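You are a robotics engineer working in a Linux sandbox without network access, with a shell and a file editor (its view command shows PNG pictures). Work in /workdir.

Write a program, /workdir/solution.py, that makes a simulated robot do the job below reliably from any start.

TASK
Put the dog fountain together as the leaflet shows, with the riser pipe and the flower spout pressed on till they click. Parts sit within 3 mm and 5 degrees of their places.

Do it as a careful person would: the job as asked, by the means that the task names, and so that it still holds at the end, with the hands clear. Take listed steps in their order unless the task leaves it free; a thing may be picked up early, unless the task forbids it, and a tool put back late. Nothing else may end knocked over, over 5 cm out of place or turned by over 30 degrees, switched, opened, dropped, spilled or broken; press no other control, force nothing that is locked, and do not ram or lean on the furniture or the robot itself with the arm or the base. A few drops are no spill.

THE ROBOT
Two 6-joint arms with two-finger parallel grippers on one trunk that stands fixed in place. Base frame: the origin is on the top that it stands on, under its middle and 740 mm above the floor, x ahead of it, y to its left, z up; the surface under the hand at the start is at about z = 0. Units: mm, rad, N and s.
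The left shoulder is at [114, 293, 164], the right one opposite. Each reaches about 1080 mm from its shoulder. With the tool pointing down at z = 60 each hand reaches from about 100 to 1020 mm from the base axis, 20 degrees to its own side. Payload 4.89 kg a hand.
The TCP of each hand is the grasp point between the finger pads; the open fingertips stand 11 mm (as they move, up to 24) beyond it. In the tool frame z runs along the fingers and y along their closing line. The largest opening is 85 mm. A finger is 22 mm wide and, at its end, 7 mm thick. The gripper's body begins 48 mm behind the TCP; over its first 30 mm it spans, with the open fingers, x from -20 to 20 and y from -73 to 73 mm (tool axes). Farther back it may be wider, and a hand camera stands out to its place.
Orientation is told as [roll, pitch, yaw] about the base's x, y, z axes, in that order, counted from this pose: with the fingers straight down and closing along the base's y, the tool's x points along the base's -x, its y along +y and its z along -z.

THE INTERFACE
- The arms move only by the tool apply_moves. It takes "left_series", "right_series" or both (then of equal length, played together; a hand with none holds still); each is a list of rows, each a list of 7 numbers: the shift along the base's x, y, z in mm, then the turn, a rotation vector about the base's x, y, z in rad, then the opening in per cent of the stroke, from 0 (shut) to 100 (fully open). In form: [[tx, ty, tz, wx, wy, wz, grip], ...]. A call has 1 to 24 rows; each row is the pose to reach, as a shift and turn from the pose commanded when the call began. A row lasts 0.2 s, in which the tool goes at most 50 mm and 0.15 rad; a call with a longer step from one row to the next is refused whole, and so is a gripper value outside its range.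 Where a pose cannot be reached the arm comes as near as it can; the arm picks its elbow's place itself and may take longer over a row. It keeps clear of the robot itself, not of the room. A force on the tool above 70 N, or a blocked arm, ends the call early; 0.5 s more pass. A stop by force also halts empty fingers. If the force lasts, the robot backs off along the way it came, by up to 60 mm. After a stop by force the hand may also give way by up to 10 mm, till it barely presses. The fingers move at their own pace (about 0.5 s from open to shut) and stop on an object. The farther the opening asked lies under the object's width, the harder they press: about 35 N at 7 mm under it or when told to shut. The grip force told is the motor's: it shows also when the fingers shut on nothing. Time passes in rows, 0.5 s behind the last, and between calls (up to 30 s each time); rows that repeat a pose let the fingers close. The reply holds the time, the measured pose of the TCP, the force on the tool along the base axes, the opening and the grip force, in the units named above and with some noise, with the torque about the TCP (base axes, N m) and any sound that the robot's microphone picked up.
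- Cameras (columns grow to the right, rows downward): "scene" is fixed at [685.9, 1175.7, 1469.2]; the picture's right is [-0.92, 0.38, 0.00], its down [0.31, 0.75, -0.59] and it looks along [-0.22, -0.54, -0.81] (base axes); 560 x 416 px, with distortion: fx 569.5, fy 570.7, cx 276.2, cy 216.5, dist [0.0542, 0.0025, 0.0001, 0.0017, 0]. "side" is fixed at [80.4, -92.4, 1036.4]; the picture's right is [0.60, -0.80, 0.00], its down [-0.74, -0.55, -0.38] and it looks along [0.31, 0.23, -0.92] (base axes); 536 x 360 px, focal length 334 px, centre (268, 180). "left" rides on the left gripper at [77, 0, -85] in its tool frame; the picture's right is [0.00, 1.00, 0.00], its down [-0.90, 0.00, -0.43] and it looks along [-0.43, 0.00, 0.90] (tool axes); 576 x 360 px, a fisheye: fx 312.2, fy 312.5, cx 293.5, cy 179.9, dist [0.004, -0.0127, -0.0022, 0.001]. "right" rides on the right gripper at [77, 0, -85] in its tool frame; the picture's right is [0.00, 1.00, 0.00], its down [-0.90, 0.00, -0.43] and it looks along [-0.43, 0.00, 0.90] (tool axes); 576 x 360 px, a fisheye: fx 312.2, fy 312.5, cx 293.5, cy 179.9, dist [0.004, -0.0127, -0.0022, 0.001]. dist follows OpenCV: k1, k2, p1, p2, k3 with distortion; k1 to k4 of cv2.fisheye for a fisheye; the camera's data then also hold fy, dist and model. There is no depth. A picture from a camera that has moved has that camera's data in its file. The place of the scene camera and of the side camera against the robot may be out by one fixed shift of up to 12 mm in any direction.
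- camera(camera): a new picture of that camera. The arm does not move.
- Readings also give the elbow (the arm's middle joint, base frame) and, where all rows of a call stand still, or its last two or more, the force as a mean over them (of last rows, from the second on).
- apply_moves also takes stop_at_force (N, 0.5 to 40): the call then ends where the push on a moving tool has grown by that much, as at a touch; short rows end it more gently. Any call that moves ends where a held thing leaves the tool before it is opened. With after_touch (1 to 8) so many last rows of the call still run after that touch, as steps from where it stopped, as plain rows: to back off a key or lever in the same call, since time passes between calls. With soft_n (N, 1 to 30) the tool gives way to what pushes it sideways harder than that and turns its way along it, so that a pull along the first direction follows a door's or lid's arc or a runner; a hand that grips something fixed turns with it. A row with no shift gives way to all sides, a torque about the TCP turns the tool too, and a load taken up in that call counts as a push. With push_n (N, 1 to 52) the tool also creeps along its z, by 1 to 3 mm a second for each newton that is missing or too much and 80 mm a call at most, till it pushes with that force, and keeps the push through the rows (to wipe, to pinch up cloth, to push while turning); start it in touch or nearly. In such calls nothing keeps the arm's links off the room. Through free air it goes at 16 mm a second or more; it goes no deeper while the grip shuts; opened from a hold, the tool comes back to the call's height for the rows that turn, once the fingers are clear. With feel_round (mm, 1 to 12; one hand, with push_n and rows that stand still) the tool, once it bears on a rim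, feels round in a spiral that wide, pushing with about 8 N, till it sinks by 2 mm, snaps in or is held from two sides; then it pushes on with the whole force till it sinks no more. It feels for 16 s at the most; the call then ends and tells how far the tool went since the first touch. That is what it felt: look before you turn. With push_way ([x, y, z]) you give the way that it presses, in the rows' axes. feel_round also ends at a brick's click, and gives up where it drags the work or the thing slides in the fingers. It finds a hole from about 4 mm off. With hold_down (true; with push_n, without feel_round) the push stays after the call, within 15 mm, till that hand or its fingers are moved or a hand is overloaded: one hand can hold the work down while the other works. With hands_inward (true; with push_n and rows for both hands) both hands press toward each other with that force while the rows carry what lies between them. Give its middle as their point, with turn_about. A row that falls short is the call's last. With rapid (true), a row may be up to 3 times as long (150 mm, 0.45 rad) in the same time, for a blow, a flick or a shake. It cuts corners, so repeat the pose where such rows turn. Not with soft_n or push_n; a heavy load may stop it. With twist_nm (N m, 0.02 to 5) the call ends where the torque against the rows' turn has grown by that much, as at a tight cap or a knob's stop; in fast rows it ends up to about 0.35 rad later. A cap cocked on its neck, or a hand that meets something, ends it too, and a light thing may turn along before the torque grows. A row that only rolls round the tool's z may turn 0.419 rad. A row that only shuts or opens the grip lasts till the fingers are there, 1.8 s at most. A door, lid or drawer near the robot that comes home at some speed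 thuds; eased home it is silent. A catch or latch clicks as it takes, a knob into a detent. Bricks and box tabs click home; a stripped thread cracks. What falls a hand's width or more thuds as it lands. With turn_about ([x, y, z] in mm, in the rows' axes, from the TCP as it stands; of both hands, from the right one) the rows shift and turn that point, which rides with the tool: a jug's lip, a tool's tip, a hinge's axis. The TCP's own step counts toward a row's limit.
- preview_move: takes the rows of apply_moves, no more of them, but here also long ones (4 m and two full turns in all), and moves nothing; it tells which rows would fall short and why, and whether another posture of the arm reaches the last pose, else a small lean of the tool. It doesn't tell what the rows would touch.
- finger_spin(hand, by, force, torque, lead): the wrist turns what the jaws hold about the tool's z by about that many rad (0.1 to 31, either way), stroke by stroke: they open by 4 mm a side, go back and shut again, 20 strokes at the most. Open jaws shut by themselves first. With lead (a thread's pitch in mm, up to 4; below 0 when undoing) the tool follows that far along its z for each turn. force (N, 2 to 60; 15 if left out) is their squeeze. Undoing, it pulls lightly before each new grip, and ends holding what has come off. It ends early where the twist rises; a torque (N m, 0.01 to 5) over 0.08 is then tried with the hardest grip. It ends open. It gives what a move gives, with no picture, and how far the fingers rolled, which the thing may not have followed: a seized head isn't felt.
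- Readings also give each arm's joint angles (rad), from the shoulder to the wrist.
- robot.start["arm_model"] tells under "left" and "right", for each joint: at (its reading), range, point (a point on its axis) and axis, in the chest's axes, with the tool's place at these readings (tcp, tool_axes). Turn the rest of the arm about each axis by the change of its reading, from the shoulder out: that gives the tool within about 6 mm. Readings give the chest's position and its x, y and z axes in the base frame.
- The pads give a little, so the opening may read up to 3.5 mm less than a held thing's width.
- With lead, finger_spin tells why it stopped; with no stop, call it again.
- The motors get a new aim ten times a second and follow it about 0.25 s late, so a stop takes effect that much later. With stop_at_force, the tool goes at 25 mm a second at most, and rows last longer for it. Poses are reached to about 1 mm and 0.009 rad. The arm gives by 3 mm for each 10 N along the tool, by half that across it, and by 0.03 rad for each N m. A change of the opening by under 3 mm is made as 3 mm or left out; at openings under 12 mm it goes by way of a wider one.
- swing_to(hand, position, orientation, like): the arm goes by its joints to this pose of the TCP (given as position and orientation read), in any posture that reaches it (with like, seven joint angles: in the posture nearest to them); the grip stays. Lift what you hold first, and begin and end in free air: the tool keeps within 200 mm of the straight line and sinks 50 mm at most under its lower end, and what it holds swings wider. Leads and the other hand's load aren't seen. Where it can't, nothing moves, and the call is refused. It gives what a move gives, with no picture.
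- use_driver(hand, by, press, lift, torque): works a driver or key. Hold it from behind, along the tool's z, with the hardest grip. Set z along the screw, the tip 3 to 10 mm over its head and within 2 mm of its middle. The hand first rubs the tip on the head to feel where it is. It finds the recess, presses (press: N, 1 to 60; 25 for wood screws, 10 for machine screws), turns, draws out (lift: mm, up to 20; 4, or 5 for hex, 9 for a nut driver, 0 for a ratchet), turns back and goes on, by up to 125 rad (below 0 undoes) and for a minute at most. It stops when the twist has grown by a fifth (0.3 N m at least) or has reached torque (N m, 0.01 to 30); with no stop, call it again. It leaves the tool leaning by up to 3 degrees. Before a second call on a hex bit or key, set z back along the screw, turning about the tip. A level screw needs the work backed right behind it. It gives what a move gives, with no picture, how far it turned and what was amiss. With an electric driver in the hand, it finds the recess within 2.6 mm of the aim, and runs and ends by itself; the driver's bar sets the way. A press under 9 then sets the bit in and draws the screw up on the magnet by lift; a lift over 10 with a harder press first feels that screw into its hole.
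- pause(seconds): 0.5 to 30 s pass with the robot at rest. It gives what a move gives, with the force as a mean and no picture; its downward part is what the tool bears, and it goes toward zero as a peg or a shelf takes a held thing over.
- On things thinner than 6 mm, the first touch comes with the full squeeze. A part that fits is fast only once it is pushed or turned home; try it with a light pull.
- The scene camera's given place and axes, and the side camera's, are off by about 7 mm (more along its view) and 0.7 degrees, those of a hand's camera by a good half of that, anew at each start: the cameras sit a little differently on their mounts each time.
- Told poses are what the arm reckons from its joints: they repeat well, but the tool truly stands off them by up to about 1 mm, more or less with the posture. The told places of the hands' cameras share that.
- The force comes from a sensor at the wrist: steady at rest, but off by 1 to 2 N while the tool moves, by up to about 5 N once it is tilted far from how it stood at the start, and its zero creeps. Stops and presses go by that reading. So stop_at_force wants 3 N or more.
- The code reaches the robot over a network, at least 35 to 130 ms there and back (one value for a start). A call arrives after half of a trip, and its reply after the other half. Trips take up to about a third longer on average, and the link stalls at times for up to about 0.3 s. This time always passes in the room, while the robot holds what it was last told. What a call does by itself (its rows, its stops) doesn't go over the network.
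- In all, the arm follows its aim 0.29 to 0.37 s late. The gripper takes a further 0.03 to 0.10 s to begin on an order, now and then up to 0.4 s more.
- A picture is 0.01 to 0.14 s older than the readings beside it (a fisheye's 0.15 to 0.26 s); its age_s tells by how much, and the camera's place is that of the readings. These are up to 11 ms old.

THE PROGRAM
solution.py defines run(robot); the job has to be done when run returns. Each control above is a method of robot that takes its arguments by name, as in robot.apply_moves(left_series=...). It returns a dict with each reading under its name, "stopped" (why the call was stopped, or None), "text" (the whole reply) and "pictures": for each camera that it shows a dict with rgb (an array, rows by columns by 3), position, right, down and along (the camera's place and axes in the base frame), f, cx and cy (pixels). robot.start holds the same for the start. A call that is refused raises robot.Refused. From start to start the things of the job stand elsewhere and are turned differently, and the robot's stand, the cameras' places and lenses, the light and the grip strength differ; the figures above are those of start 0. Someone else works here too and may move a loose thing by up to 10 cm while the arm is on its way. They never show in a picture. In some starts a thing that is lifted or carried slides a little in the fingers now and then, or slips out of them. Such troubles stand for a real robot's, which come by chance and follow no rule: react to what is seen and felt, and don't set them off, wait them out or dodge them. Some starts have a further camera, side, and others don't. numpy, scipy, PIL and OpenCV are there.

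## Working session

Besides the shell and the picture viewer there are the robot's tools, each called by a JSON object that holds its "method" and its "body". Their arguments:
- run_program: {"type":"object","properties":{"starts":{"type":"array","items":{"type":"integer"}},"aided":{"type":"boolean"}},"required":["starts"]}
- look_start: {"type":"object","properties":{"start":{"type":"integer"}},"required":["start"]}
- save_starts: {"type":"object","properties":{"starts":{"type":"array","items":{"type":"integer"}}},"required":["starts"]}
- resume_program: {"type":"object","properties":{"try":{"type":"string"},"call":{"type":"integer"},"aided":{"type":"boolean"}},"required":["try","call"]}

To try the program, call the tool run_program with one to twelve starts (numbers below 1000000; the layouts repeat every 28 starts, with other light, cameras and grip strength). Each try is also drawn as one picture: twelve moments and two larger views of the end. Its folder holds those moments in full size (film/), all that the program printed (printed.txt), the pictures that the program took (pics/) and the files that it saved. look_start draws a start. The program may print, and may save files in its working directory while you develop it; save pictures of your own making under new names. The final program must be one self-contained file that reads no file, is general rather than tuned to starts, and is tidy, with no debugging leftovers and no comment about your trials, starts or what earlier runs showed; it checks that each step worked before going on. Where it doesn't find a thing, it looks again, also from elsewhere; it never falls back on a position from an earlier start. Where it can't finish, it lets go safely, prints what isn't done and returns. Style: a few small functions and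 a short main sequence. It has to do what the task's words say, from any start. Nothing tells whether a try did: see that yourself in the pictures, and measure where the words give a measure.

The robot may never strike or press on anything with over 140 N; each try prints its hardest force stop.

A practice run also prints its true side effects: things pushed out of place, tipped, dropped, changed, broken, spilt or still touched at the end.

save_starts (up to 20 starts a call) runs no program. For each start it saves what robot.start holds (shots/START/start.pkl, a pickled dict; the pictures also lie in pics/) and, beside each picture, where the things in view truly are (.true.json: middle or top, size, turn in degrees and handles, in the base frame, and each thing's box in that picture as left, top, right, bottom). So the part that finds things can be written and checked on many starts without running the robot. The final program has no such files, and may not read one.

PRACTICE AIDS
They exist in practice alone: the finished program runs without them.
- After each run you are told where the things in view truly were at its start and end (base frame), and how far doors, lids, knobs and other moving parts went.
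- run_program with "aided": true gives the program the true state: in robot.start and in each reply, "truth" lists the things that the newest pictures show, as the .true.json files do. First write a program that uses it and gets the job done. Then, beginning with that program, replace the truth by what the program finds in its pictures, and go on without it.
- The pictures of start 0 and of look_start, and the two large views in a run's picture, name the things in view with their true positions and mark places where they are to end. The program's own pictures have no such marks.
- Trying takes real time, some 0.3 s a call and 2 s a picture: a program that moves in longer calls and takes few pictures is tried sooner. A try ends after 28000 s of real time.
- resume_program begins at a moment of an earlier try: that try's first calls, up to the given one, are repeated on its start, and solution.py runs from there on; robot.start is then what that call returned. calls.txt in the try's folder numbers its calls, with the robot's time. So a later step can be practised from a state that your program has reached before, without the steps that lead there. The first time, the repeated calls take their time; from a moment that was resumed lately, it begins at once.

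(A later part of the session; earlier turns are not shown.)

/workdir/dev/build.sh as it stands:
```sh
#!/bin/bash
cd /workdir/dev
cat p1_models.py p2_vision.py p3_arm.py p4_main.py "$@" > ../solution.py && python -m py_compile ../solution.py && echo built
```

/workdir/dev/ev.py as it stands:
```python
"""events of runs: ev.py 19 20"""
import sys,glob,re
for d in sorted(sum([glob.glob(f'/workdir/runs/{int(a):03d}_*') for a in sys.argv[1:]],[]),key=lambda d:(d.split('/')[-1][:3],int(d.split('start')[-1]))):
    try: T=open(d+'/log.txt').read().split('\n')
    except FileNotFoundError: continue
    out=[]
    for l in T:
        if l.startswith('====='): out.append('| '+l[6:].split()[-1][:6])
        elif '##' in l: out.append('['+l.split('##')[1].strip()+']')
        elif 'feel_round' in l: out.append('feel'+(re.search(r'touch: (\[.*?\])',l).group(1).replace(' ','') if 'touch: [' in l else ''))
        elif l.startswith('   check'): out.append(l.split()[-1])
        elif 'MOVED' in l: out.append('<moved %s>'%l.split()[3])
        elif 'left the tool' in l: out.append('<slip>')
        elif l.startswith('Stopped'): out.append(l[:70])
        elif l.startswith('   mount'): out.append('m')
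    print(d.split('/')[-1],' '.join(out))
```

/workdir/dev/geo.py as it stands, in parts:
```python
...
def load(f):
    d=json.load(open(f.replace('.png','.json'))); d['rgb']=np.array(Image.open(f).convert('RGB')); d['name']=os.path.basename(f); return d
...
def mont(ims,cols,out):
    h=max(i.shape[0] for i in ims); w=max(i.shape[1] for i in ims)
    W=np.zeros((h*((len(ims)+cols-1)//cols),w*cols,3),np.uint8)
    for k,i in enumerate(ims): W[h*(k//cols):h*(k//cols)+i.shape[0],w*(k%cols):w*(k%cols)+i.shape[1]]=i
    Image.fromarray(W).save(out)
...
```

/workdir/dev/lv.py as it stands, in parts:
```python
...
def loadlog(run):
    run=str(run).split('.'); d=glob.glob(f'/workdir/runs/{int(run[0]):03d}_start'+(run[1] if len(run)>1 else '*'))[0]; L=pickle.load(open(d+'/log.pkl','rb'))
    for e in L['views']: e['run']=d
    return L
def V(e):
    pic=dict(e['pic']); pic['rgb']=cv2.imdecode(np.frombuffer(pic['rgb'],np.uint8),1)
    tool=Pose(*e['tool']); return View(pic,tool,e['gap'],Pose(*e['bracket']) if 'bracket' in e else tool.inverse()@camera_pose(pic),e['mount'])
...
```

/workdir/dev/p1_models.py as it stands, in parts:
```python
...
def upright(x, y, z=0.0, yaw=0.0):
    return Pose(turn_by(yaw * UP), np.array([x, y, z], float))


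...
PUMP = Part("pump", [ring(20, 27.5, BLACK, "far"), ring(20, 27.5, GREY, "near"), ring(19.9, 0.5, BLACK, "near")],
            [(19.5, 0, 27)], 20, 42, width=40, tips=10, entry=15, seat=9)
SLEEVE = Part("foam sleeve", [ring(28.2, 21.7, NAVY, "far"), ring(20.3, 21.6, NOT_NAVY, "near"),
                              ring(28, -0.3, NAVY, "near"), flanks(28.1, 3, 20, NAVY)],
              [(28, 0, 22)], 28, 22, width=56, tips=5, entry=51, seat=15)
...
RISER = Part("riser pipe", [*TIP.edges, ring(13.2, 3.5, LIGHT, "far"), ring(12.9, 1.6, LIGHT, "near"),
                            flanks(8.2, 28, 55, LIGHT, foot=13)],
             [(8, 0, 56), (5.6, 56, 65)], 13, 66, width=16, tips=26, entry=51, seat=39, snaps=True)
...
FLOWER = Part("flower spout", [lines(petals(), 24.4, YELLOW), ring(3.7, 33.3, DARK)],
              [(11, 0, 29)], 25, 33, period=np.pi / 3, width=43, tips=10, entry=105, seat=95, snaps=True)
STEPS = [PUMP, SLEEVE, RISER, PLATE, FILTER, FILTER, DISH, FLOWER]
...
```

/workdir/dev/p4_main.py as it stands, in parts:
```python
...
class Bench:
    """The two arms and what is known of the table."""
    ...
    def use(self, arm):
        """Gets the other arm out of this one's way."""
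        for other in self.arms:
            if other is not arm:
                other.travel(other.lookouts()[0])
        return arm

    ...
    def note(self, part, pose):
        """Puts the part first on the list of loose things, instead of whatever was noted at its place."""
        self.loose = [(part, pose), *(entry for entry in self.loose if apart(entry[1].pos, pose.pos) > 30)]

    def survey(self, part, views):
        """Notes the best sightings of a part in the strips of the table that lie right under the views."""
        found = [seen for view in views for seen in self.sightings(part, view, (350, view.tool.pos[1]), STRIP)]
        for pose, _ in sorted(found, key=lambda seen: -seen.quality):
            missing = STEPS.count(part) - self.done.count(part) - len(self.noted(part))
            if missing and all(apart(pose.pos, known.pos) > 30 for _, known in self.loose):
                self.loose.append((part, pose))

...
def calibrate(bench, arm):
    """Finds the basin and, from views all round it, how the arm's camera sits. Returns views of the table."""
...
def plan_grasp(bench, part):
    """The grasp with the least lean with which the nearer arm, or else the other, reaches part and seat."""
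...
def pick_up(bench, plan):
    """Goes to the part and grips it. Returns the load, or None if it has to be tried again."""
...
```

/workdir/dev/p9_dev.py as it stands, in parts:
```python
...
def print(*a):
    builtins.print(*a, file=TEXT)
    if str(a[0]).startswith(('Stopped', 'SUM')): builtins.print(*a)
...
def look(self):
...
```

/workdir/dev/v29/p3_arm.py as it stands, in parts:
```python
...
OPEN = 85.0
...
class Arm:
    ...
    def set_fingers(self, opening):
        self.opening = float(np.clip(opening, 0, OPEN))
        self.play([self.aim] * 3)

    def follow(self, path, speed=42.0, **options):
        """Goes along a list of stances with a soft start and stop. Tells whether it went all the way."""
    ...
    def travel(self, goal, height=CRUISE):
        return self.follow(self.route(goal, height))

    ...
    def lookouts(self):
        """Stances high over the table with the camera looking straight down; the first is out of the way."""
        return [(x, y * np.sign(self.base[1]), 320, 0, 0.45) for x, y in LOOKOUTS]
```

```bash
cd /workdir/dev; python ev.py 40; awk '/===== carbon/{n++} n>=2' ../runs/040_start56/log.txt | cut -c1-260 | head -70
```

```text
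040_start56 <moved basin> m m m | pump <slip> [bring_over raised Dropped()] [pick_up failed] 1.0 | sleeve 1.0 | pipe 1.0 | plate 0.68 | filter <slip> [bring_over raised Dropped()] feel[-1.1,0.0,-5.0] 1.0 | filter [pick_up failed] [plan_grasp failed] [plan_grasp failed] [plan_grasp failed] [plan_grasp failed] [plan_grasp failed] [plan_grasp failed] [plan_grasp failed] [plan_grasp failed] [plan_grasp failed] Stopped, since the carbon filter could not be put in. Not done: carbon
040_start57 m m | pump 0.94 | sleeve <slip> 0.2 0.25 0.18 0.38 [is_seated failed] [nudge] 1.0 | pipe 0.99 | plate 0.85 | filter 1.0 | filter [pick_up failed] [pick_up failed] 1.0 | dish 0.91 | spout <slip> [bring_over raised Dropped()] [pick_up failed] [plan_grasp raised Stuck('the flower spout was not found')] Stopped, since the flower spout was not found. Not done: flower spout
040_start58 m m | pump 0.92 | sleeve 1.0 | pipe 0.97 | plate 0.83 | filter 1.0 | filter 1.0 | dish 0.89 | spout [pick_up failed] [pick_up failed] 1.0
040_start59 m m | pump 0.98 | sleeve [pick_up failed] [pick_up failed] 1.0 | pipe 0.99 | plate 0.84 | filter 1.0 | filter 1.0 | dish 0.89 | spout 1.0
040_start60 m m | pump 0.84 | sleeve <slip> 1.0 | pipe 0.96 | plate 0.92 | filter 1.0 | filter 1.0 | dish 0.88 | spout 0.99
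040_start61 m m | pump 0.94 | sleeve [pick_up failed] [pick_up failed] 1.0 | pipe 1.0 | plate 0.61 | filter 1.0 | filter 1.0 | dish 0.87 | spout 1.0
040_start62 m m | pump 0.94 | sleeve 1.0 | pipe 0.99 | plate 0.82 | filter 1.0 | filter 1.0 | dish 0.88 | spout 0.94
040_start63 m m | pump 1.0 | sleeve <slip> 0.99 | pipe 1.0 | plate 0.91 | filter 1.0 | filter 1.0 | dish 0.84 | spout 1.0
040_start64 m m | pump 0.98 | sleeve 1.0 | pipe 1.0 | plate 0.91 | filter 1.0 | filter 1.0 | dish 0.91 | spout 1.0
040_start65 m m | pump 0.96 | sleeve <slip> 1.0 | pipe 0.99 | plate 0.83 | filter 1.0 | filter 1.0 | dish 0.89 | spout 0.99
040_start66 m m | pump 0.92 | sleeve 1.0 | pipe 0.99 | plate 0.88 | filter 1.0 | filter feel[-0.1,0.4,-5.3] 1.0 | dish 0.89 | spout 0.98
040_start67 m m | pump 0.96 | sleeve 0.99 | pipe 0.98 | plate 0.84 | filter feel[-1.0,1.2,-5.6] 1.0 | filter 1.0 | dish [pick_up failed] [pick_up failed] 0.86 | spout 1.0
===== carbon filter
 [216] look 67 find_seat right t=355.3 at [224.   209.   138.    -1.57   0.12] gap 84.7 [([220.0, 107.0, 57.0], 85.0, 0, [48.0, 65.0]), ([452.0, -31.0, 9.0], 23.0, 0, [0.0, 17.0])]
      search 67 basin [([224.7, 158.2], -0.0, 0.94), ([224.9, 158.2], -0.0, 0.86)] 0.0s
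      fit pocket [225.86 158.45  45.  ] yaw -1.657 tilt 0.000 q 1.00 in hand [-61.31   1.7   86.28] 0.120
      fit pocket's walls [225.06 158.52  45.  ] yaw -1.657 tilt 0.000 q 0.92 in hand [-61.25   0.9   86.29] 0.120
 [217] move t=357.1 {} at [223.9  209.4  140.3   -1.57   0.12] gap 84.7 F [ 0.2  0.  -0.2] ['right hand out of reach, approached as far as the arm can: row 1 (row 1: the arm would meet the other arm; short by 17.0 mm and 0.0 rad)']
 [218] look 68 look_afresh right t=357.1 at [223.9  209.4  140.3   -1.57   0.12] gap 84.7 [([220.0, 107.0, 57.0], 85.0, 0, [48.0, 65.0]), ([452.0, -31.0, 9.0], 23.0, 0, [0.0, 17.0])]
      search 68 carbon filter [([463.1, -21.7], 2.967, 0.0)] 0.3s
      search 68 carbon filter [([567.5, 101.0], -0.053, 0.36)] 2.7s
   ## pick_up failed
 [219] move t=360.8 {} at [223.8  209.4  140.3   -1.57   0.12] gap 84.7 F [ 0.2  0.  -0.3] ['right hand out of reach, approached as far as the arm can: row 1 (row 1: the arm would meet the other arm; short by 20.0 mm and 0.0 rad)']
 [220] look 69 last_seen left t=350.4 at [370.   459.5  319.5    0.     0.45] gap 85.1 [([220.0, 107.0, 57.0], 85.0, 0, [48.0, 65.0]), ([452.0, -31.0, 9.0], 23.0, 0, [0.0, 17.0])]
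      search 69 carbon filter [([220.2, 187.0], 1.478, 0.57), ([64.0, 181.5], 2.701, 0.48)] 6.6s
 [221] move t=367.9 {} at [223.8  209.4  140.3   -1.57   0.12] gap 84.7 F [ 0.  -0.1 -0.1] ['right hand out of reach, approached as far as the arm can: row 1 (row 1: the arm would meet the other arm; short by 20.0 mm and 0.0 rad)']
 [222] look 70 last_seen right t=367.9 at [223.8  209.4  140.3   -1.57   0.12] gap 84.7 [([220.0, 107.0, 57.0], 85.0, 0, [48.0, 65.0]), ([452.0, -31.0, 9.0], 23.0, 0, [0.0, 17.0])]
      search 70 carbon filter [([196.4, 37.0], -0.058, 0.6), ([222.0, 10.0], 1.545, 0.57), ([226.8, 48.1], 1.498, 0.42)] 12.8s
 [223] move t=380.5 {} at [223.8  209.4  140.3   -1.57   0.12] gap 84.7 F [ 0.1 -0.2 -0.4] ['right hand out of reach, approached as far as the arm can: row 1 (row 1: the arm would meet the other arm; short by 20.0 mm and 0.0 rad)']
 [225] look 71 last_seen left t=383.2 at [429.5  169.8  319.7    0.     0.45] gap 85.1 [([220.0, 107.0, 57.0], 85.0, 0, [48.0, 65.0]), ([452.0, -31.0, 9.0], 23.0, 0, [0.0, 17.0])]
      search 71 carbon filter [([452.2, -31.6], 0.414, 0.77), ([459.5, -16.3], 1.878, 0.46), ([156.7, 281.9], 1.803, 0.41)] 5.6s
 [233] move t=392.6 {} at [223.8  209.4  140.3   -1.57   0.12] gap 84.7 F [ 0.3  0.  -0.3] ['right hand out of reach, approached as far as the arm can: row 1 (row 1: the arm would meet the other arm; short by 20.0 mm and 0.0 rad)']
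   ## plan_grasp failed
 [241] move t=393.8 {} at [223.8  209.4  140.3   -1.57   0.12] gap 84.7 F [ 0.2  0.1 -0.4] ['right hand out of reach, approached as far as the arm can: row 1 (row 1: the arm would meet the other arm; short by 20.0 mm and 0.0 rad)']
 [242] look 72 last_seen right t=393.8 at [223.8  209.4  140.3   -1.57   0.12] gap 84.7 [([220.0, 107.0, 57.0], 85.0, 0, [48.0, 65.0]), ([452.0, -31.0, 9.0], 23.0, 0, [0.0, 17.0])]
      search 72 carbon filter [([222.8, 10.3], 1.519, 0.51), ([206.0, 202.8], -0.069, 0.49), ([240.4, 33.4], -0.037, 0.48)] 10.0s
 [243] move t=404.6 {} at [223.8  209.4  140.3   -1.57   0.12] gap 84.7 F [ 0.2  0.1 -0.5] ['right hand out of reach, approached as far as the arm can: row 1 (row 1: the arm would meet the other arm; short by 20.0 mm and 0.0 rad)']
 [244] move t=406.9 {} at [319.1  168.8  320.     0.     0.45] gap 85.1 F [-1.   1.6  0.1] ['left hand out of reach, approached as far as the arm can: row 8 (row 8: the arm would meet the other arm; short by 9.0 mm and 0.0 rad)']
 [245] look 73 last_seen left t=406.9 at [319.1  168.8  320.     0.     0.45] gap 85.1 [([220.0, 107.0, 57.0], 85.0, 0, [48.0, 65.0]), ([452.0, -31.0, 9.0], 23.0, 0, [0.0, 17.0])]
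      search 73 carbon filter [([436.0, -25.1], 1.962, 0.75), ([213.6, 96.7], 1.488, 0.53)] 4.4s
 [259] move t=415.5 {} at [223.8  209.4  140.3   -1.57   0.12] gap 84.7 F [ 0.2  0.  -0.5] ['right hand out of reach, approached as far as the arm can: row 1 (row 1: the arm would meet the other arm; short by 20.0 mm and 0.0 rad)']
   ## plan_grasp failed
 [272] move t=417.0 {} at [223.8  209.4  140.3   -1.57   0.12] gap 84.7 F [ 0.2  0.  -0.4] ['right hand out of reach, approached as far as the arm can: row 1 (row 1: the arm would meet the other arm; short by 20.0 mm and 0.0 rad)']
 [273] look 74 last_seen right t=417.0 at [223.8  209.4  140.3   -1.57   0.12] gap 84.7 [([220.0, 107.0, 57.0], 85.0, 0, [48.0, 65.0]), ([452.0, -31.0, 9.0], 23.0, 0, [0.0, 17.0])]
      search 74 carbon filter [([221.8, 10.5], 1.511, 0.58), ([196.4, 37.2], -0.06, 0.47), ([226.8, 48.0], 1.496, 0.44)] 9.8s
 [274] move t=427.7 {} at [223.8  209.4  140.3   -1.57   0.12] gap 84.7 F [ 0.2 -0.1 -0.4] ['right hand out of reach, approached as far as the arm can: row 1 (row 1: the arm would meet the other arm; short by 20.0 mm and 0.0 rad)']
 [276] look 75 last_seen left t=429.8 at [470.3  315.3  319.5   -0.     0.45] gap 85.1 [([220.0, 107.0, 57.0], 85.0, 0, [48.0, 65.0]), ([452.0, -31.0, 9.0], 23.0, 0, [0.0, 17.0])]
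      search 75 carbon filter [([188.9, 201.3], 1.48, 0.77), ([199.5, 218.4], 1.325, 0.53), ([188.9, 73.8], 1.483, 0.43)] 4.2s
 [278] move t=437.0 {} at [223.8  209.4  140.3   -1.57   0.12] gap 84.7 F [ 0.1 -0.2 -0.4] ['right hand out of reach, approached as far as the arm can: row 1 (row 1: the arm would meet the other arm; short by 21.0 mm and 0.0 rad)']
 [279] look 76 last_seen right t=437.0 at [223.8  209.4  140.3   -1.57   0.12] gap 84.7 [([220.0, 107.0, 57.0], 85.0, 0, [48.0, 65.0]), ([452.0, -31.0, 9.0], 23.0, 0, [0.0, 17.0])]
      search 76 carbon filter [([221.1, 10.5], 1.519, 0.56), ([210.2, 49.4], 1.48, 0.45), ([240.5, 33.5], -0.051, 0.44)] 10.9s
 [280] move t=448.7 {} at [223.8  209.4  140.3   -1.57   0.12] gap 84.7 F [ 0.1 -0.1 -0.2] ['right hand out of reach, approached as far as the arm can: row 1 (row 1: the arm would meet the other arm; short by 20.0 mm and 0.0 rad)']
 [282] look 77 last_seen left t=452.2 at [470.1    0.1  320.2   -0.     0.45] gap 85.1 [([220.0, 107.0, 57.0], 85.0, 0, [48.0, 65.0]), ([452.0, -31.0, 9.0], 23.0, 0, [0.0, 17.0])]
      search 77 carbon filter [([452.1, -32.1], 0.383, 0.67), ([187.1, 119.6], 1.487, 0.52), ([189.5, -65.8], 2.945, 0.43)] 5.0s
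 [284] move t=461.6 {} at [223.8  209.4  140.3   -1.57   0.12] gap 84.7 F [ 0.1  0.1 -0.2] ['right hand out of reach, approached as far as the arm can: row 1 (row 1: the arm would meet the other arm; short by 20.0 mm and 0.0 rad)']
 [285] look 78 last_seen right t=461.6 at [223.8  209.4  140.3   -1.57   0.12] gap 84.7 [([220.0, 107.0, 57.0], 85.0, 0, [48.0, 65.0]), ([452.0, -31.0, 9.0], 23.0, 0, [0.0, 17.0])]
      search 78 carbon filter [([196.4, 36.7], -0.041, 0.63), ([222.6, 10.4], 1.527, 0.52), ([210.2, 49.2], 1.474, 0.43)] 10.4s
 [286] move t=472.8 {} at [223.8  209.4  140.3   -1.57   0.12] gap 84.7 F [ 0.2  0.  -0.2] ['right hand out of reach, approached as far as the arm can: row 1 (row 1: the arm would meet the other arm; short by 20.0 mm and 0.0 rad)']
 [287] move t=473.7 {} at [370.   459.8  319.7   -0.     0.45] gap 85.1 F [-1.   1.4 -0.2] ['left hand out of reach, approached as far as the arm can: row 1 (row 1: the arm would meet the other arm; short by 16.0 mm and 0.0 rad)']
 [288] look 79 last_seen left t=473.7 at [370.   459.8  319.7   -0.     0.45] gap 85.1 [([220.0, 107.0, 57.0], 85.0, 0, [48.0, 65.0]), ([452.0, -31.0, 9.0], 23.0, 0, [0.0, 17.0])]
      search 79 carbon filter [([220.4, 188.0], 1.473, 0.54), ([64.8, 180.8], 2.694, 0.47)] 5.3s
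 [290] move t=481.2 {} at [223.8  209.4  140.3   -1.57   0.12] gap 84.7 F [ 0.1 -0.2 -0.4] ['right hand out of reach, approached as far as the arm can: row 1 (row 1: the arm would meet the other arm; short by 21.0 mm and 0.0 rad)']
 [291] look 80 last_seen right t=481.2 at [223.8  209.4  140.3   -1.57   0.12] gap 84.7 [([220.0, 107.0, 57.0], 85.0, 0, [48.0, 65.0]), ([452.0, -31.0, 9.0], 23.0, 0, [0.0, 17.0])]
      search 80 carbon filter [([222.2, 10.3], 1.51, 0.52), ([201.3, 12.4], 1.387, 0.48), ([210.1, 49.3], 1.47, 0.42)] 11.0s
 [292] move t=493.0 {} at [223.8  209.4  140.3   -1.57   0.12] gap 84.7 F [ 0.   0.1 -0.5] ['right hand out of reach, approached as far as the arm can: row 1 (row 1: the arm would meet the other arm; short by 20.0 mm and 0.0 rad)']
 [293] look 81 last_seen left t=480.3 at [370.   459.8  319.7   -0.     0.45] gap 85.1 [([220.0, 107.0, 57.0], 85.0, 0, [48.0, 65.0]), ([452.0, -31.0, 9.0], 23.0, 0, [0.0, 17.0])]
      search 81 carbon filter [([220.4, 188.0], 1.475, 0.53), ([64.1, 179.2], 2.694, 0.47)] 5.4s
 [294] move t=499.2 {} at [223.8  209.5  140.3   -1.57   0.12] gap 84.7 F [ 0.   0.  -0.6] ['right hand out of reach, approached as far as the arm can: row 1 (row 1: the arm would meet the other arm; short by 20.0 mm and 0.0 rad)']
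 [295] look 82 last_seen right t=499.2 at [223.8  209.5  140.3   -1.57   0.12] gap 84.7 [([220.0, 107.0, 57.0], 85.0, 0, [48.0, 65.0]), ([452.0, -31.0, 9.0], 23.0, 0, [0.0, 17.0])]
      search 82 carbon filter [([222.1, 10.4], 1.528, 0.59), ([196.6, 36.9], -0.044, 0.53), ([209.5, 49.3], 1.467, 0.47)] 10.8s
 [296] move t=510.8 {} at [223.8  209.4  140.3   -1.57   0.12] gap 84.7 F [ 0.2  0.1 -0.2] ['right hand out of reach, approached as far as the arm can: row 1 (row 1: the arm would meet the other arm; short by 20.0 mm and 0.0 rad)']
 [298] look 83 last_seen left t=513.5 at [429.5  170.5  320.2   -0.     0.45] gap 85.1 [([220.0, 107.0, 57.0], 85.0, 0, [48.0, 65.0]), ([452.0, -31.0, 9.0], 23.0, 0, [0.0, 17.0])]
      search 83 carbon filter [([452.0, -32.0], 0.412, 0.77), ([468.5, -40.1], 1.977, 0.45), ([459.6, -16.9], 1.852, 0.42)] 5.3s
 [306] move t=522.7 {} at [223.8  209.5  140.3   -1.57   0.12] gap 84.7 F [-0.1  0.  -0.2] ['right hand out of reach, approached as far as the arm can: row 1 (row 1: the arm would meet the other arm; short by 20.0 mm and 0.0 rad)']
   ## plan_grasp failed
 [314] move t=523.9 {} at [223.8  209.5  140.3   -1.57   0.12] gap 84.7 F [ 0.   0.2 -0.5] ['right hand out of reach, approached as far as the arm can: row 1 (row 1: the arm would meet the other arm; short by 20.0 mm and 0.0 rad)']
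 [315] look 84 last_seen right t=523.9 at [223.8  209.5  140.3   -1.57   0.12] gap 84.7 [([220.0, 107.0, 57.0], 85.0, 0, [48.0, 65.0]), ([452.0, -31.0, 9.0], 23.0, 0, [0.0, 17.0])]
      search 84 carbon filter [([222.3, 10.5], 1.528, 0.55), ([206.2, 203.0], -0.087, 0.48), ([207.0, 11.8], 1.408, 0.47)] 8.6s
 [316] move t=533.5 {} at [223.8  209.5  140.3   -1.57   0.12] gap 84.7 F [ 0.2  0.3 -0.4] ['right hand out of reach, approached as far as the arm can: row 1 (row 1: the arm would meet the other arm; short by 20.0 mm and 0.0 rad)']
 [317] move t=535.8 {} at [318.8  168.8  320.    -0.     0.45] gap 85.1 F [-1.1  1.6 -0.2] ['left hand out of reach, approached as far as the arm can: row 8 (row 8: the arm would meet the other arm; short by 9.0 mm and 0.0 rad)']
 [318] look 85 last_seen left t=535.8 at [318.8  168.8  320.    -0.     0.45] gap 85.1 [([220.0, 107.0, 57.0], 85.0, 0, [48.0, 65.0]), ([452.0, -31.0, 9.0], 23.0, 0, [0.0, 17.0])]
      search 85 carbon filter [([436.1, -25.1], 1.906, 0.8), ([213.8, 94.9], 1.528, 0.46)] 4.4s
```

```bash
cd /workdir/dev; awk '/===== flower/{n++} n>=1' ../runs/040_start57/log.txt | cut -c1-300 | head -40; grep -n "MOVED" ../runs/040_start56/log.txt
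```

```text
===== flower spout
 [238] look 66 find_seat right t=411.5 at [253.8  143.4  191.8    0.52   0.  ] gap 85.2 [([399.0, -278.0, 17.0], 152.0, 0, [0.0, 33.0])]
      search 66 drinking dish [([253.9, 143.2], -0.0, 0.96)] 0.1s
      search 66 riser's tip [([254.0, 143.6], -0.0, 0.81)] 0.0s
 [240] look 67 look_afresh right t=415.6 at [ 398.9  -279.5   102.2    -0.48   -0.01] gap 85.2 [([399.0, -278.0, 17.0], 152.0, 0, [0.0, 33.0])]
      search 67 flower spout [([398.1, -277.6], 0.568, 1.0)] 0.3s
 [243] look 68 close_in right t=421.1 at [ 398.8  -277.7    31.5    -0.48   -0.01] gap 57.3 [([399.0, -278.0, 17.0], 152.0, 0, [0.0, 33.0])]
      fit flower spout [ 398.39 -277.57    0.  ] yaw 0.565 tilt 0.000 q 0.88 in hand [ 0.64 -0.08 31.5 ] -0.007
 [245] move t=424.7 {} at [ 398.2  -277.6   120.     -0.48   -0.01] gap 4.5 F [ 0.1  0.4 -0.5] ['stopped in row 5 (right hand): the held thing left the tool; the commanded pose is now the measured one']
   ## bring_over raised Dropped()
 [249] look 69 install right t=429.9 at [ 398.4  -277.3   185.1    -0.48   -0.01] gap 85.2 [([292.0, -299.0, 18.0], -163.0, 65, [-19.0, 54.0])]
 [253] look 70 find_seat right t=433.8 at [253.9  143.1  191.3    0.52   0.  ] gap 85.2 [([292.0, -299.0, 18.0], -163.0, 65, [-19.0, 54.0])]
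      search 70 drinking dish [([254.2, 143.3], -0.0, 0.96)] 0.1s
      search 70 riser's tip [([254.2, 143.8], -0.0, 0.74)] 0.0s
 [255] look 71 look_afresh right t=437.8 at [ 397.1  -277.7   102.3    -0.48    0.  ] gap 85.2 [([292.0, -299.0, 18.0], -163.0, 65, [-19.0, 54.0])]
      search 71 flower spout [([419.4, -282.2], 0.524, 0.06)] 0.1s
      search 71 flower spout [([302.4, -282.0], 0.666, 0.25)] 2.2s
   ## pick_up failed
 [257] look 72 last_seen left t=311.5 at [369.8  460.2  319.9    0.01   0.45] gap 85.2 [([292.0, -299.0, 18.0], -163.0, 65, [-19.0, 54.0])]
      search 72 flower spout [([576.3, 318.1], 0.442, 0.38)] 2.4s
 [258] look 73 last_seen right t=443.1 at [ 370.3  -459.9   319.4     0.      0.45] gap 85.2 [([292.0, -299.0, 18.0], -163.0, 65, [-19.0, 54.0])]
      search 73 flower spout [([288.8, -304.7], 0.095, 0.44), ([434.1, -728.0], 0.346, 0.42)] 2.3s
 [260] look 74 last_seen left t=450.9 at [430.1  169.5  319.6    0.01   0.44] gap 85.2 [([292.0, -299.0, 18.0], -163.0, 65, [-19.0, 54.0])]
      search 74 flower spout [([155.6, 194.6], -0.047, 0.34)] 2.4s
 [263] look 75 last_seen right t=459.1 at [ 429.5  -169.6   320.2     0.      0.45] gap 85.2 [([292.0, -299.0, 18.0], -163.0, 65, [-19.0, 54.0])]
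      search 75 flower spout [([289.9, -305.7], 0.313, 0.36)] 2.1s
 [266] look 76 last_seen left t=467.3 at [299.4   59.6  320.     0.01   0.44] gap 85.2 [([292.0, -299.0, 18.0], -163.0, 65, [-19.0, 54.0])]
      search 76 flower spout [([350.0, 141.4], 0.902, 0.35)] 2.4s
 [269] look 77 last_seen right t=476.2 at [299.8  -59.8  319.9   -0.     0.45] gap 85.2 [([292.0, -299.0, 18.0], -163.0, 65, [-19.0, 54.0])]
      search 77 flower spout [([311.9, -293.8], 0.826, 0.33)] 2.2s
 [272] look 78 last_seen left t=484.0 at [470.6  314.7  320.4    0.01   0.45] gap 85.2 [([292.0, -299.0, 18.0], -163.0, 65, [-19.0, 54.0])]
      search 78 flower spout [([653.5, 253.3], 0.005, 0.49)] 2.7s
 [275] look 79 last_seen right t=491.1 at [ 469.9  -315.5   319.9    -0.      0.45] gap 85.2 [([292.0, -299.0, 18.0], -163.0, 65, [-19.0, 54.0])]
      search 79 flower spout [([297.8, -294.5], 0.602, 0.4)] 2.4s
 [278] look 80 last_seen left t=499.3 at [470.1   -0.2  319.9    0.01   0.44] gap 85.2 [([292.0, -299.0, 18.0], -163.0, 65, [-19.0, 54.0])]
      search 80 flower spout [([619.7, 90.5], 0.393, 0.33)] 2.4s
 [281] look 81 last_seen right t=509.1 at [470.6    0.1  319.7   -0.     0.45] gap 85.2 [([292.0, -299.0, 18.0], -163.0, 65, [-19.0, 54.0])]
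      search 81 flower spout [([619.5, 90.1], 0.471, 0.31)] 2.4s
 [284] look 82 last_seen left t=517.2 at [470.5  540.6  320.     0.01   0.45] gap 85.2 [([292.0, -299.0, 18.0], -163.0, 65, [-19.0, 54.0])]
      search 82 flower spout [([524.6, 301.2], 0.107, 0.28)] 2.5s
12:   !! MOVED fountain basin [298.0, 142.0, 39.0] [224.0, 159.0, 39.0] 0
```

```bash
cd /workdir/dev; awk '/===== carbon/{n++} n==1' ../runs/040_start56/log.txt | cut -c1-220 | grep -v search | head -50; cat mkx.py x_harness.py; cat lv.py; python - <<'E'
import pickle,glob
f=glob.glob('/workdir/shots/*/start.pkl')[0]
s=pickle.load(open(f,'rb'))
for k,v in s['arm_model']['left'].items(): print(k,v)
E
```

```text
===== carbon filter
 [171] look 54 find_seat left t=289.4 at [223.1  107.8  136.7    1.57   0.  ] gap 85.1 [([481.0, 182.0, 9.0], 8.0, 0, [0.0, 17.0]), ([452.0, -31.0, 9.0], 23.0, 0, [0.0, 17.0])]
      fit pocket [225.23 158.7   45.  ] yaw 1.489 tilt 0.000 q 1.00 in hand [-50.89  -2.37  91.7 ] 0.000
      fit pocket's walls [224.58 158.75  45.  ] yaw 1.489 tilt 0.000 q 1.00 in hand [-50.95  -1.72  91.7 ] 0.000
 [173] look 55 look_afresh left t=293.9 at [430.3 181.6 164.7  -0.    0. ] gap 85.1 [([481.0, 182.0, 9.0], 8.0, 0, [0.0, 17.0]), ([452.0, -31.0, 9.0], 23.0, 0, [0.0, 17.0])]
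 [175] look 56 look_afresh left t=296.4 at [480.6  181.9  102.4    0.14  -0.  ] gap 85.1 [([481.0, 182.0, 9.0], 8.0, 0, [0.0, 17.0]), ([452.0, -31.0, 9.0], 23.0, 0, [0.0, 17.0])]
 [178] look 57 close_in left t=302.0 at [480.5  181.8   23.     0.14  -0.  ] gap 80.2 [([481.0, 182.0, 9.0], 8.0, 0, [0.0, 17.0]), ([452.0, -31.0, 9.0], 23.0, 0, [0.0, 17.0])]
      fit carbon filter [480.24 181.76   0.  ] yaw 0.144 tilt 0.000 q 1.00 in hand [ 0.26 -0.09 23.  ] -0.000
 [180] move t=305.8 {} at [479.8  181.9  110.7    0.14   0.  ] gap 0.0 F [ 0.   0.  -0.4] ['stopped in row 5 (left hand): the held thing left the tool; the commanded pose is now the measured one']
   ## bring_over raised Dropped()
 [184] look 58 install left t=310.6 at [479.9  181.9  174.9    0.14  -0.  ] gap 85.1 [([480.0, 182.0, 9.0], 8.0, 0, [0.0, 17.0]), ([452.0, -31.0, 9.0], 23.0, 0, [0.0, 17.0])]
 [188] look 59 find_seat left t=314.3 at [222.8  107.1  136.1    1.57  -0.  ] gap 85.1 [([480.0, 182.0, 9.0], 8.0, 0, [0.0, 17.0]), ([452.0, -31.0, 9.0], 23.0, 0, [0.0, 17.0])]
      fit pocket [225.15 158.54  45.  ] yaw 1.491 tilt 0.000 q 1.00 in hand [-51.45  -1.98  91.11] -0.000
      fit pocket's walls [224.54 158.59  45.  ] yaw 1.491 tilt 0.000 q 1.00 in hand [-51.5   -1.37  91.1 ] -0.000
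 [190] look 60 look_afresh left t=318.7 at [430.2 181.6 164.9   0.    0. ] gap 85.1 [([480.0, 182.0, 9.0], 8.0, 0, [0.0, 17.0]), ([452.0, -31.0, 9.0], 23.0, 0, [0.0, 17.0])]
 [192] look 61 look_afresh left t=320.9 at [480.2  182.3  102.7    0.15   0.  ] gap 85.1 [([480.0, 182.0, 9.0], 8.0, 0, [0.0, 17.0]), ([452.0, -31.0, 9.0], 23.0, 0, [0.0, 17.0])]
 [195] look 62 close_in left t=326.3 at [479.6  182.    22.7    0.15   0.  ] gap 80.2 [([480.0, 182.0, 9.0], 8.0, 0, [0.0, 17.0]), ([452.0, -31.0, 9.0], 23.0, 0, [0.0, 17.0])]
      fit carbon filter [479.56 182.24   0.  ] yaw 0.140 tilt 0.000 q 1.00 in hand [-0.04  0.29 22.7 ] 0.002
 [199] look 63 bring_over left t=333.1 at [223.7  159.2  147.7    1.57   0.  ] gap 66.1 [([224.0, 159.0, 133.0], 90.0, 0, [125.0, 142.0]), ([452.0, -31.0, 9.0], 23.0, 0, [0.0, 17.0])]
      in hand [ 0.31 -0.   -0.25] 0.8
 [201] look 64 bring_over left t=335.0 at [219.7  106.7   90.5    1.49   0.  ] gap 66.1 [([220.0, 107.0, 76.0], 85.0, 0, [67.0, 84.0]), ([452.0, -31.0, 9.0], 23.0, 0, [0.0, 17.0])]
      in hand [-0.06  0.   -0.28] 0.8
 [203] move t=338.0 {'stop_at_force': 6.0} at [221.4  106.4   78.2    1.49   0.  ] gap 66.1 F [-0.1  0.2  0.7] ['stopped in row 5 (left hand): touch']
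   stopped over the seat by 6.72 [221.18 106.53  54.72]
 [204] look 65 is_down left t=338.0 at [221.4  106.4   78.2    1.49   0.  ] gap 66.1 [([222.0, 107.0, 64.0], 85.0, 0, [55.0, 72.0]), ([452.0, -31.0, 9.0], 23.0, 0, [0.0, 17.0])]
      in hand [-0.08  0.01 -0.15] 0.87
 [205] move t=341.7 {'push_n': 9, 'feel_round': 3, 'push_way': [0, 0, -1]} at [220.3  106.5   73.2    1.49  -0.  ] gap 66.1 F [-0.2  0.   1. ] ['the left tool went since the first touch: [-1.1, 0.0, -5.0]', 'stopped in r
   stopped over the seat by 1.85 [220.01 106.73  49.85]
 [209] look 66 is_seated left t=346.2 at [220.1  106.6  137.9    1.49  -0.  ] gap 85.1 [([220.0, 107.0, 57.0], 85.0, 0, [48.0, 65.0]), ([452.0, -31.0, 9.0], 23.0, 0, [0.0, 17.0])]
      fit carbon filter [220.02 107.02  48.12] yaw 1.484 tilt 0.000 q 1.00 in hand [-0.23  0.11 89.78] -0.002
   check [-0.36  0.26  0.12] 1.0
"""mkx.py run.start call : prints the state for a resume"""
from lv import *
L=loadlog(sys.argv[1])['views']; call=int(sys.argv[2])
m=[[x['mount'] for x in L if x['side']==s and x['mount'].any()][-1] for s in ('left','right')]
e=[x for x in L if x['call']<=call][-1]
b=[t for t in e['truth'] if 'basin' in t['name']] or [t for x in L if x['call']<=call for t in x['truth'] if 'basin' in t['name']][-1:]
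print('MOUNTS =',[(x*[1,1,1,1e3,1e3,1e3]).round(2).tolist() for x in m],'; FOUNT =',b[0]['centre'][:2])


def resumed(robot, mounts, fountain):
    for name in ('camera', 'apply_moves', 'preview_move', 'pause', 'swing_to'):
        def wrapped(_f=getattr(robot, name), _n=name, **k):
            CALLS[0] += 1
            r = _f(**k)
            if _n == 'camera': TRUTH[0] = r.get('truth', [])
            return r
        setattr(robot, name, wrapped)
    if 'arm_model' not in robot.start:
        robot.start['arm_model'] = {'left': {'point': [[60, 420, 0]]}, 'right': {'point': [[60, -420, 0]]}}
    robot.start.setdefault('pictures', {})
    for side in ('left', 'right'):
        robot.start['pictures'][side] = robot.camera(camera=side)['pictures'][side]
    bench = Bench(robot)
    for arm, m in zip(bench.arms, mounts): arm.mount = np.array(m) * [1, 1, 1, 1e-3, 1e-3, 1e-3]
    bench.fountain = upright(*fountain)
    return bench
"""load logs; usage: lv.py run idx..."""
from tv import *
import sys,glob
PARTS={p.name:p for p in (WALLS,POCKET,TIP,SQUEEZED,BASIN,PUMP,SLEEVE,RISER,PLATE,FILTER,DISH,FLOWER)}
def loadlog(run):
    run=str(run).split('.'); d=glob.glob(f'/workdir/runs/{int(run[0]):03d}_start'+(run[1] if len(run)>1 else '*'))[0]; L=pickle.load(open(d+'/log.pkl','rb'))
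    for e in L['views']: e['run']=d
    return L
def V(e):
    pic=dict(e['pic']); pic['rgb']=cv2.imdecode(np.frombuffer(pic['rgb'],np.uint8),1)
    tool=Pose(*e['tool']); return View(pic,tool,e['gap'],Pose(*e['bracket']) if 'bracket' in e else tool.inverse()@camera_pose(pic),e['mount'])
def label(im,t):
    cv2.putText(im,t,(4,16),0,.5,(255,255,0),1,cv2.LINE_AA); return im
if __name__=='__main__':
    L=loadlog(sys.argv[1])['views']; ims=[]
    for i in sys.argv[2:]:
        e=L[int(i)]; ims.append(label(draw(V(e),[(PARTS[n],Pose(*p)) for n,p,q in e['items'] if q>0.4][-8:]),f"{i} {e['tag']} {e['part']}"))
    geo.mont(ims,min(3,len(ims)),'/tmp/a.png')
at [-0.36163, -0.04503, 0.0, 1.72526, 1.68023, 1.5708, -0.36146]
range [[-2.96706, 2.96706], [-1.65806, 1.95477], [0.0, 0.0], [0.03491, 2.86234], [-1.15192, 4.76475], [-2.96706, 2.96706], [-3.05433, 3.05433]]
point [[60.0, 420.0, 0.0], [108.8, 290.9, 0.0], [108.8, 290.9, 0.0], [44.6, 406.7, 424.6], [409.0, 544.5, 381.8], [453.9, 425.8, 381.8], [547.5, 461.1, 281.9]]
axis [[0.0, 0.0, -1.0], [-0.3538, 0.9353, 0.0], [0.0, 0.0, 0.0], [-0.3538, 0.9353, 0.0], [0.3538, -0.9353, 0.0], [0.9353, 0.3538, 0.0002], [-0.0002, 0.0, 1.0]]
slides [False, False, False, False, False, False, False]
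tcp [547.5, 461.1, 139.8]
tool_axes [[-1.0, -0.0001, -0.0002], [-0.0001, 1.0, 0.0], [0.0002, 0.0, -1.0]]
```

```bash
cd /workdir/dev; python lv.py 40.57 69 71 75 77; python lv.py 40.56 67 >/dev/null 2>&1; python lv.py 40.57 69 71 75 77
```

```text
(no output)
```

View /tmp/a.png

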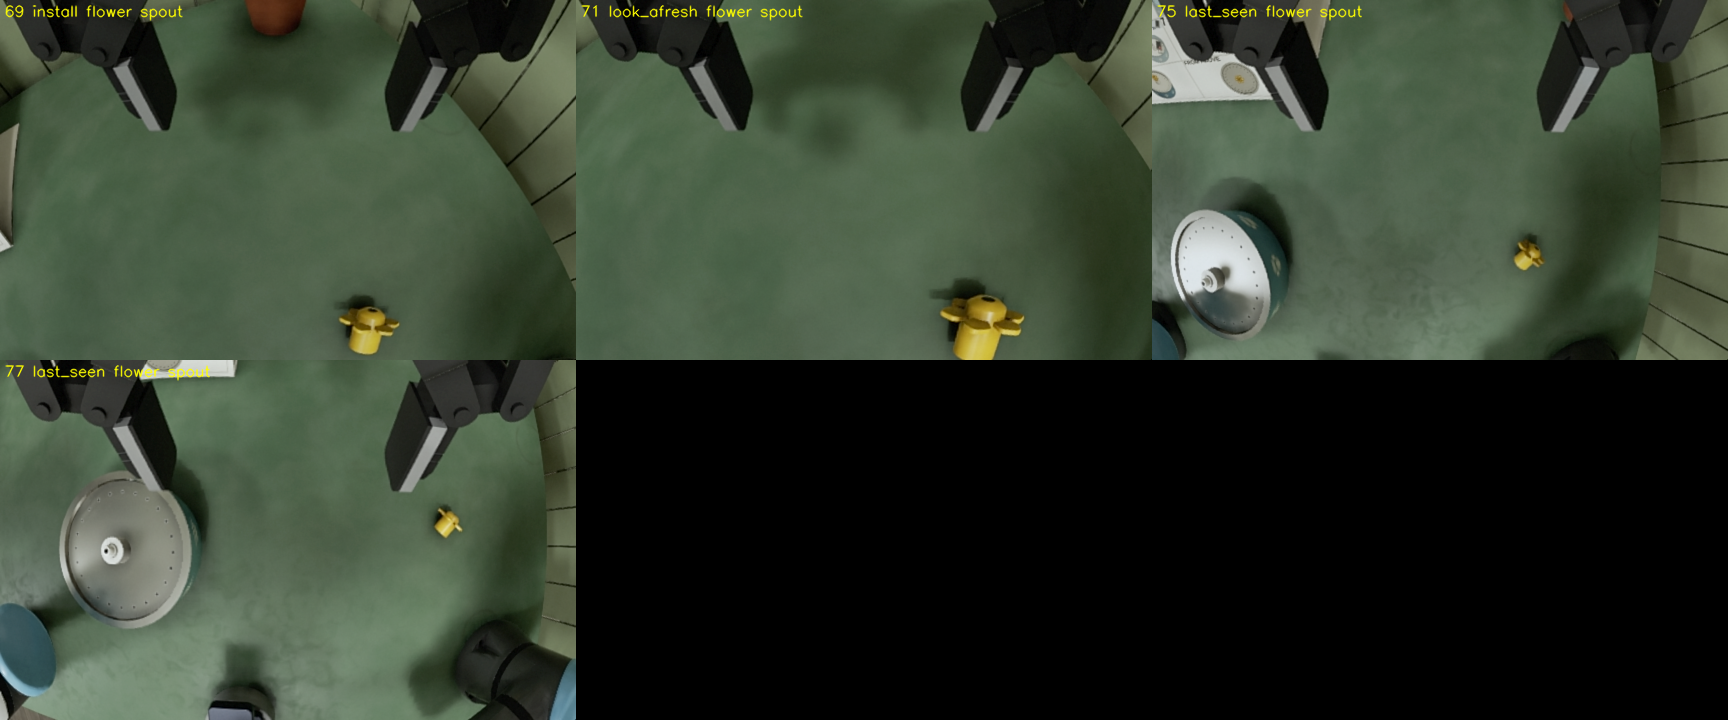

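```bash
cd /workdir/dev; cat tv.py | head -40; cat xf.txt | head -30; python - <<'E'
from lv import *
ims=[]
for r in ('40.58','40.60'):
    L=loadlog(r)['views']
    for nm,tag in (('riser pipe','close_in'),('pump','close_in'),('flower spout','close_in')):
        e=[e for e in L if e['part']==nm and e['tag']==tag][-1]
        v=V(e); im=cv2.cvtColor(np.asarray(v.lens['rgb']),cv2.COLOR_RGB2BGR) if 0 else np.asarray(v.lens['rgb'])
        ims.append(cv2.resize(im[:240,170:410],None,fx=2,fy=2,interpolation=cv2.INTER_CUBIC))
geo.mont(ims,3,'/tmp/a.png')
E
```

```text
exec(open('/workdir/dev/p1_models.py').read()); exec(open('/workdir/dev/p2_vision.py').read())
import geo,time,pickle
from PIL import Image
np.set_printoptions(suppress=True,precision=3,linewidth=200)
CAMT=Pose(np.array([[0,1,0],[-0.9023,0,-0.4311],[-0.4311,0,0.9023]]).T,np.array([77.,0,-85]))
def mk(p,mount,gap=85):
    R,P=geo.camRP(p); return View(p,Pose(R,P)@CAMT.inverse(),gap,np.array(mount,float))
def draw(view,items,sc=1,box=None,gamma=0.8):
    im=np.asarray(view.lens['rgb']); im=(255*(im/255.)**gamma).astype(np.uint8)
    im=cv2.resize(im,None,fx=sc,fy=sc,interpolation=cv2.INTER_CUBIC)
    for part,pose in items:
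        m=match(part,pose,view,2)
        if not len(m.points): continue
        u=view.project(pose(m.points)); good=m.found&(abs(((u-m.pixels)*m.normals).sum(1))<1.1)
        for q,g in zip(u,good): cv2.circle(im,tuple(((q+.5)*sc*8-4).astype(int).tolist()),int(8*max(.6,sc*.4)),(0,255,0) if g else (255,0,0),-1,shift=3)
    if box is not None:
        c=(view.project(box[0])*sc).astype(int); h=int(box[1]*sc); im=np.pad(im,((h,h),(h,h),(0,0)))[max(c[1],0):max(c[1],0)+2*h,max(c[0],0):max(c[0],0)+2*h]
    return np.ascontiguousarray(im[::-1,::-1])
if __name__=='__main__':
    V=geo.views('../runs/004_start0'); M={}
    for side in ('left','right'):
        vs=[mk(v,np.zeros(6)) for v in V if v['side']==side and v['tag']=='basin']
        t=time.time(); s=search(BASIN,vs[4],(300,150),100); print([(q.pose.pos,round(q.quality,2)) for q in s[:3]],time.time()-t)
        M[side],b=fit_mount(vs,s[0].pose); print(M[side],b.pos,[round(quality(BASIN,b,v),2) for v in vs],time.time()-t)
    P=dict(sleeve=(SLEEVE,(403,575)),pump=(PUMP,(284,578)),plate=(PLATE,(295,385)),dish=(DISH,(298,-91)),filter=(FILTER,(452,-31)),riser=(RISER,(375,-235)),flower=(FLOWER,(477,-250)),basin=(BASIN,(298,142)))
    ims=[];last=None
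    for v in V:
        part,c=P[v['tag']]; w=mk(v,M[v['side']]); t=time.time()
        s=search(part,w,np.array(c)+7,30)
        print(v['tag'],v['side'],s[0].pose.pos[:2]-c,'%.1f'%np.degrees(s[0].pose.yaw),[round(float(q.quality),2) for q in s[:3]],'%.1fs'%(time.time()-t))
        if v['tag']!=last: ims.append(draw(w,[(part,s[0].pose)]))
        last=v['tag']
    geo.mont(ims,3,'/tmp/a.png')

def run(robot):
    bench = resumed(robot, MOUNTS, FOUNT)
    arm = bench.arms[0]; CUR[0] = 'filter plate'; arm.opening = 0
    try:
        start = arm.aim.copy()
        for z in (20, 40, 55, 70, 80, 88):
            arm.follow([raised(start, z)]); arm.look(); print('SUM', z, _tr('plate'), arm.reading('ft_force'), arm.reading('joint angles')[:2])
    finally:
        _flush()
```

View /tmp/a.png

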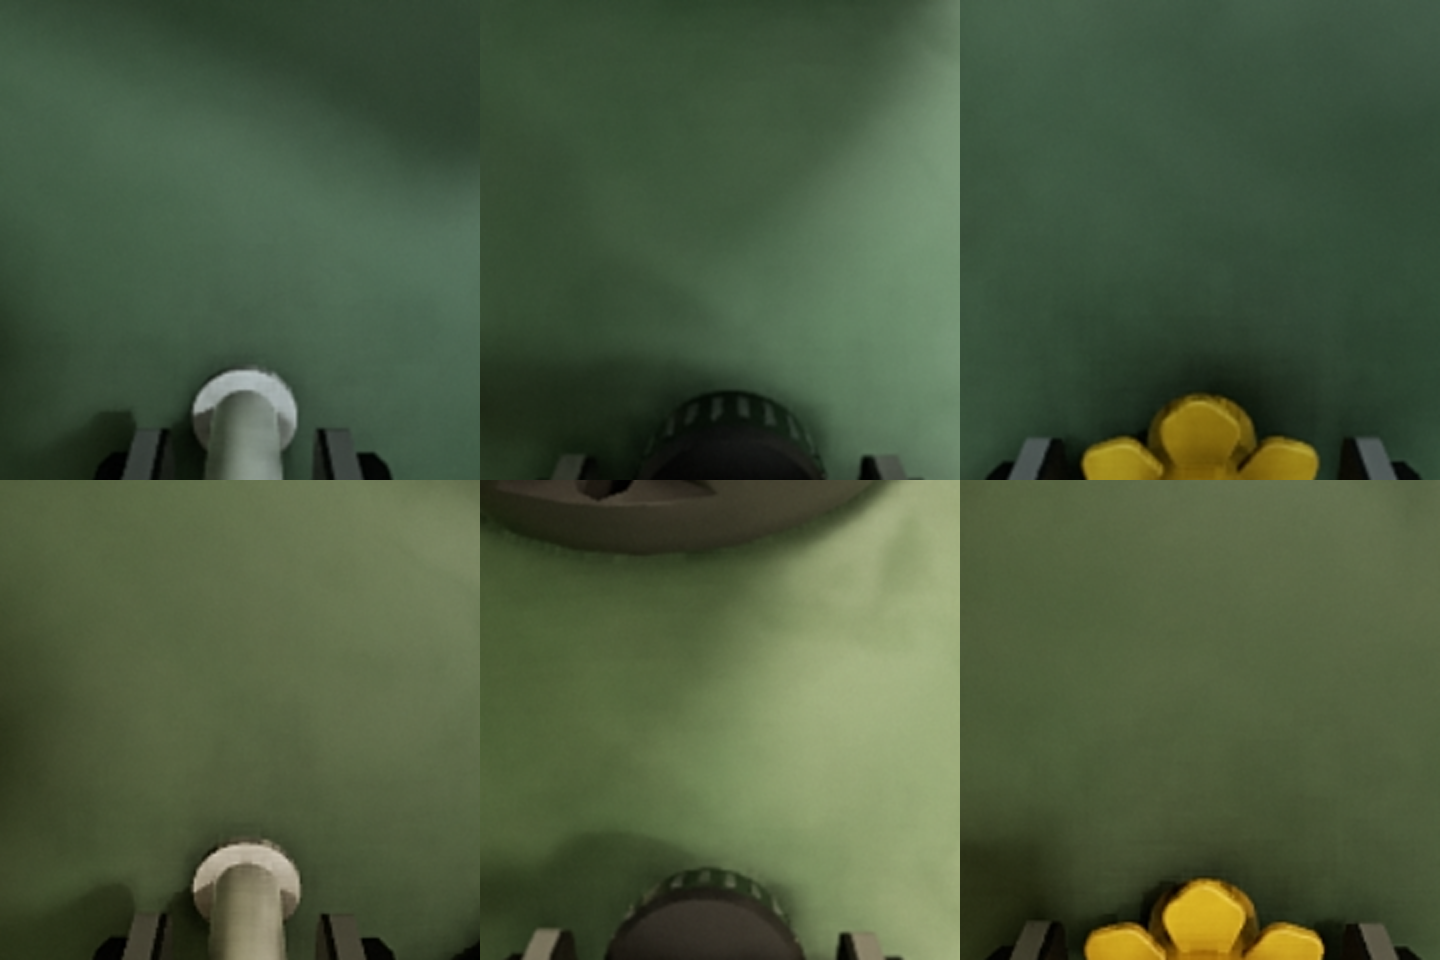

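```bash
cd /workdir/dev; mkdir -p v40; cp p[1-4]_*.py v40/; cat > x1.py <<'E'

def full(name):
    return [(t['centre'], t['yaw'], t['tilt']) for t in TRUTH[0] if name in t['name']]

def _run(robot):
    bench = Bench(robot)
    for arm in bench.arms:
        arm.travel(arm.lookouts()[0], 340)
    views = [view for arm in reversed(bench.arms) for view in calibrate(bench, arm)]
    for part in sorted(set(STEPS), key=lambda part: -part.radius):
        bench.survey(part, views)
    rng = np.random.default_rng(int(abs(bench.fountain.pos[0]) * 100))
    for part in (PUMP, RISER, FLOWER, SLEEVE):
        CUR[0] = part.name
        for n, lean in enumerate((0.03, 0.1, 0.2, 0.5)):
            try:
                plan = plan_grasp(bench, part)
            except Stuck:
                break
            load = plan and pick_up(bench, plan)
            if not load: continue
            arm = load.arm
            arm.follow([arm.aim + [0, 0, 85, 0, lean]])
            arm.set_fingers(part.width + 3)
            arm.set_fingers(OPEN)
            arm.follow([np.r_[arm.aim[:2], 260, 0, 0.45]])
            arm.look()
            t = full(part.name)
            print('SUM', part.name, lean, load.origin.pos.round(), t)
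            if not t: break
            if t[0][2] > 10:
                for yaw, ln in ((0, 0.45), (0.9, 0.9), (-0.9, 0)):
                    arm.travel(np.r_[t[0][0][:2], 115, yaw, ln]); arm.look()
                print('SUM   later', full(part.name))
                break
            bench.note(part, upright(*t[0][0][:2], 0, np.radians(t[0][1])))
    bench.use(None)
E
./build.sh p9_dev.py x1.py
```

```text
built
```

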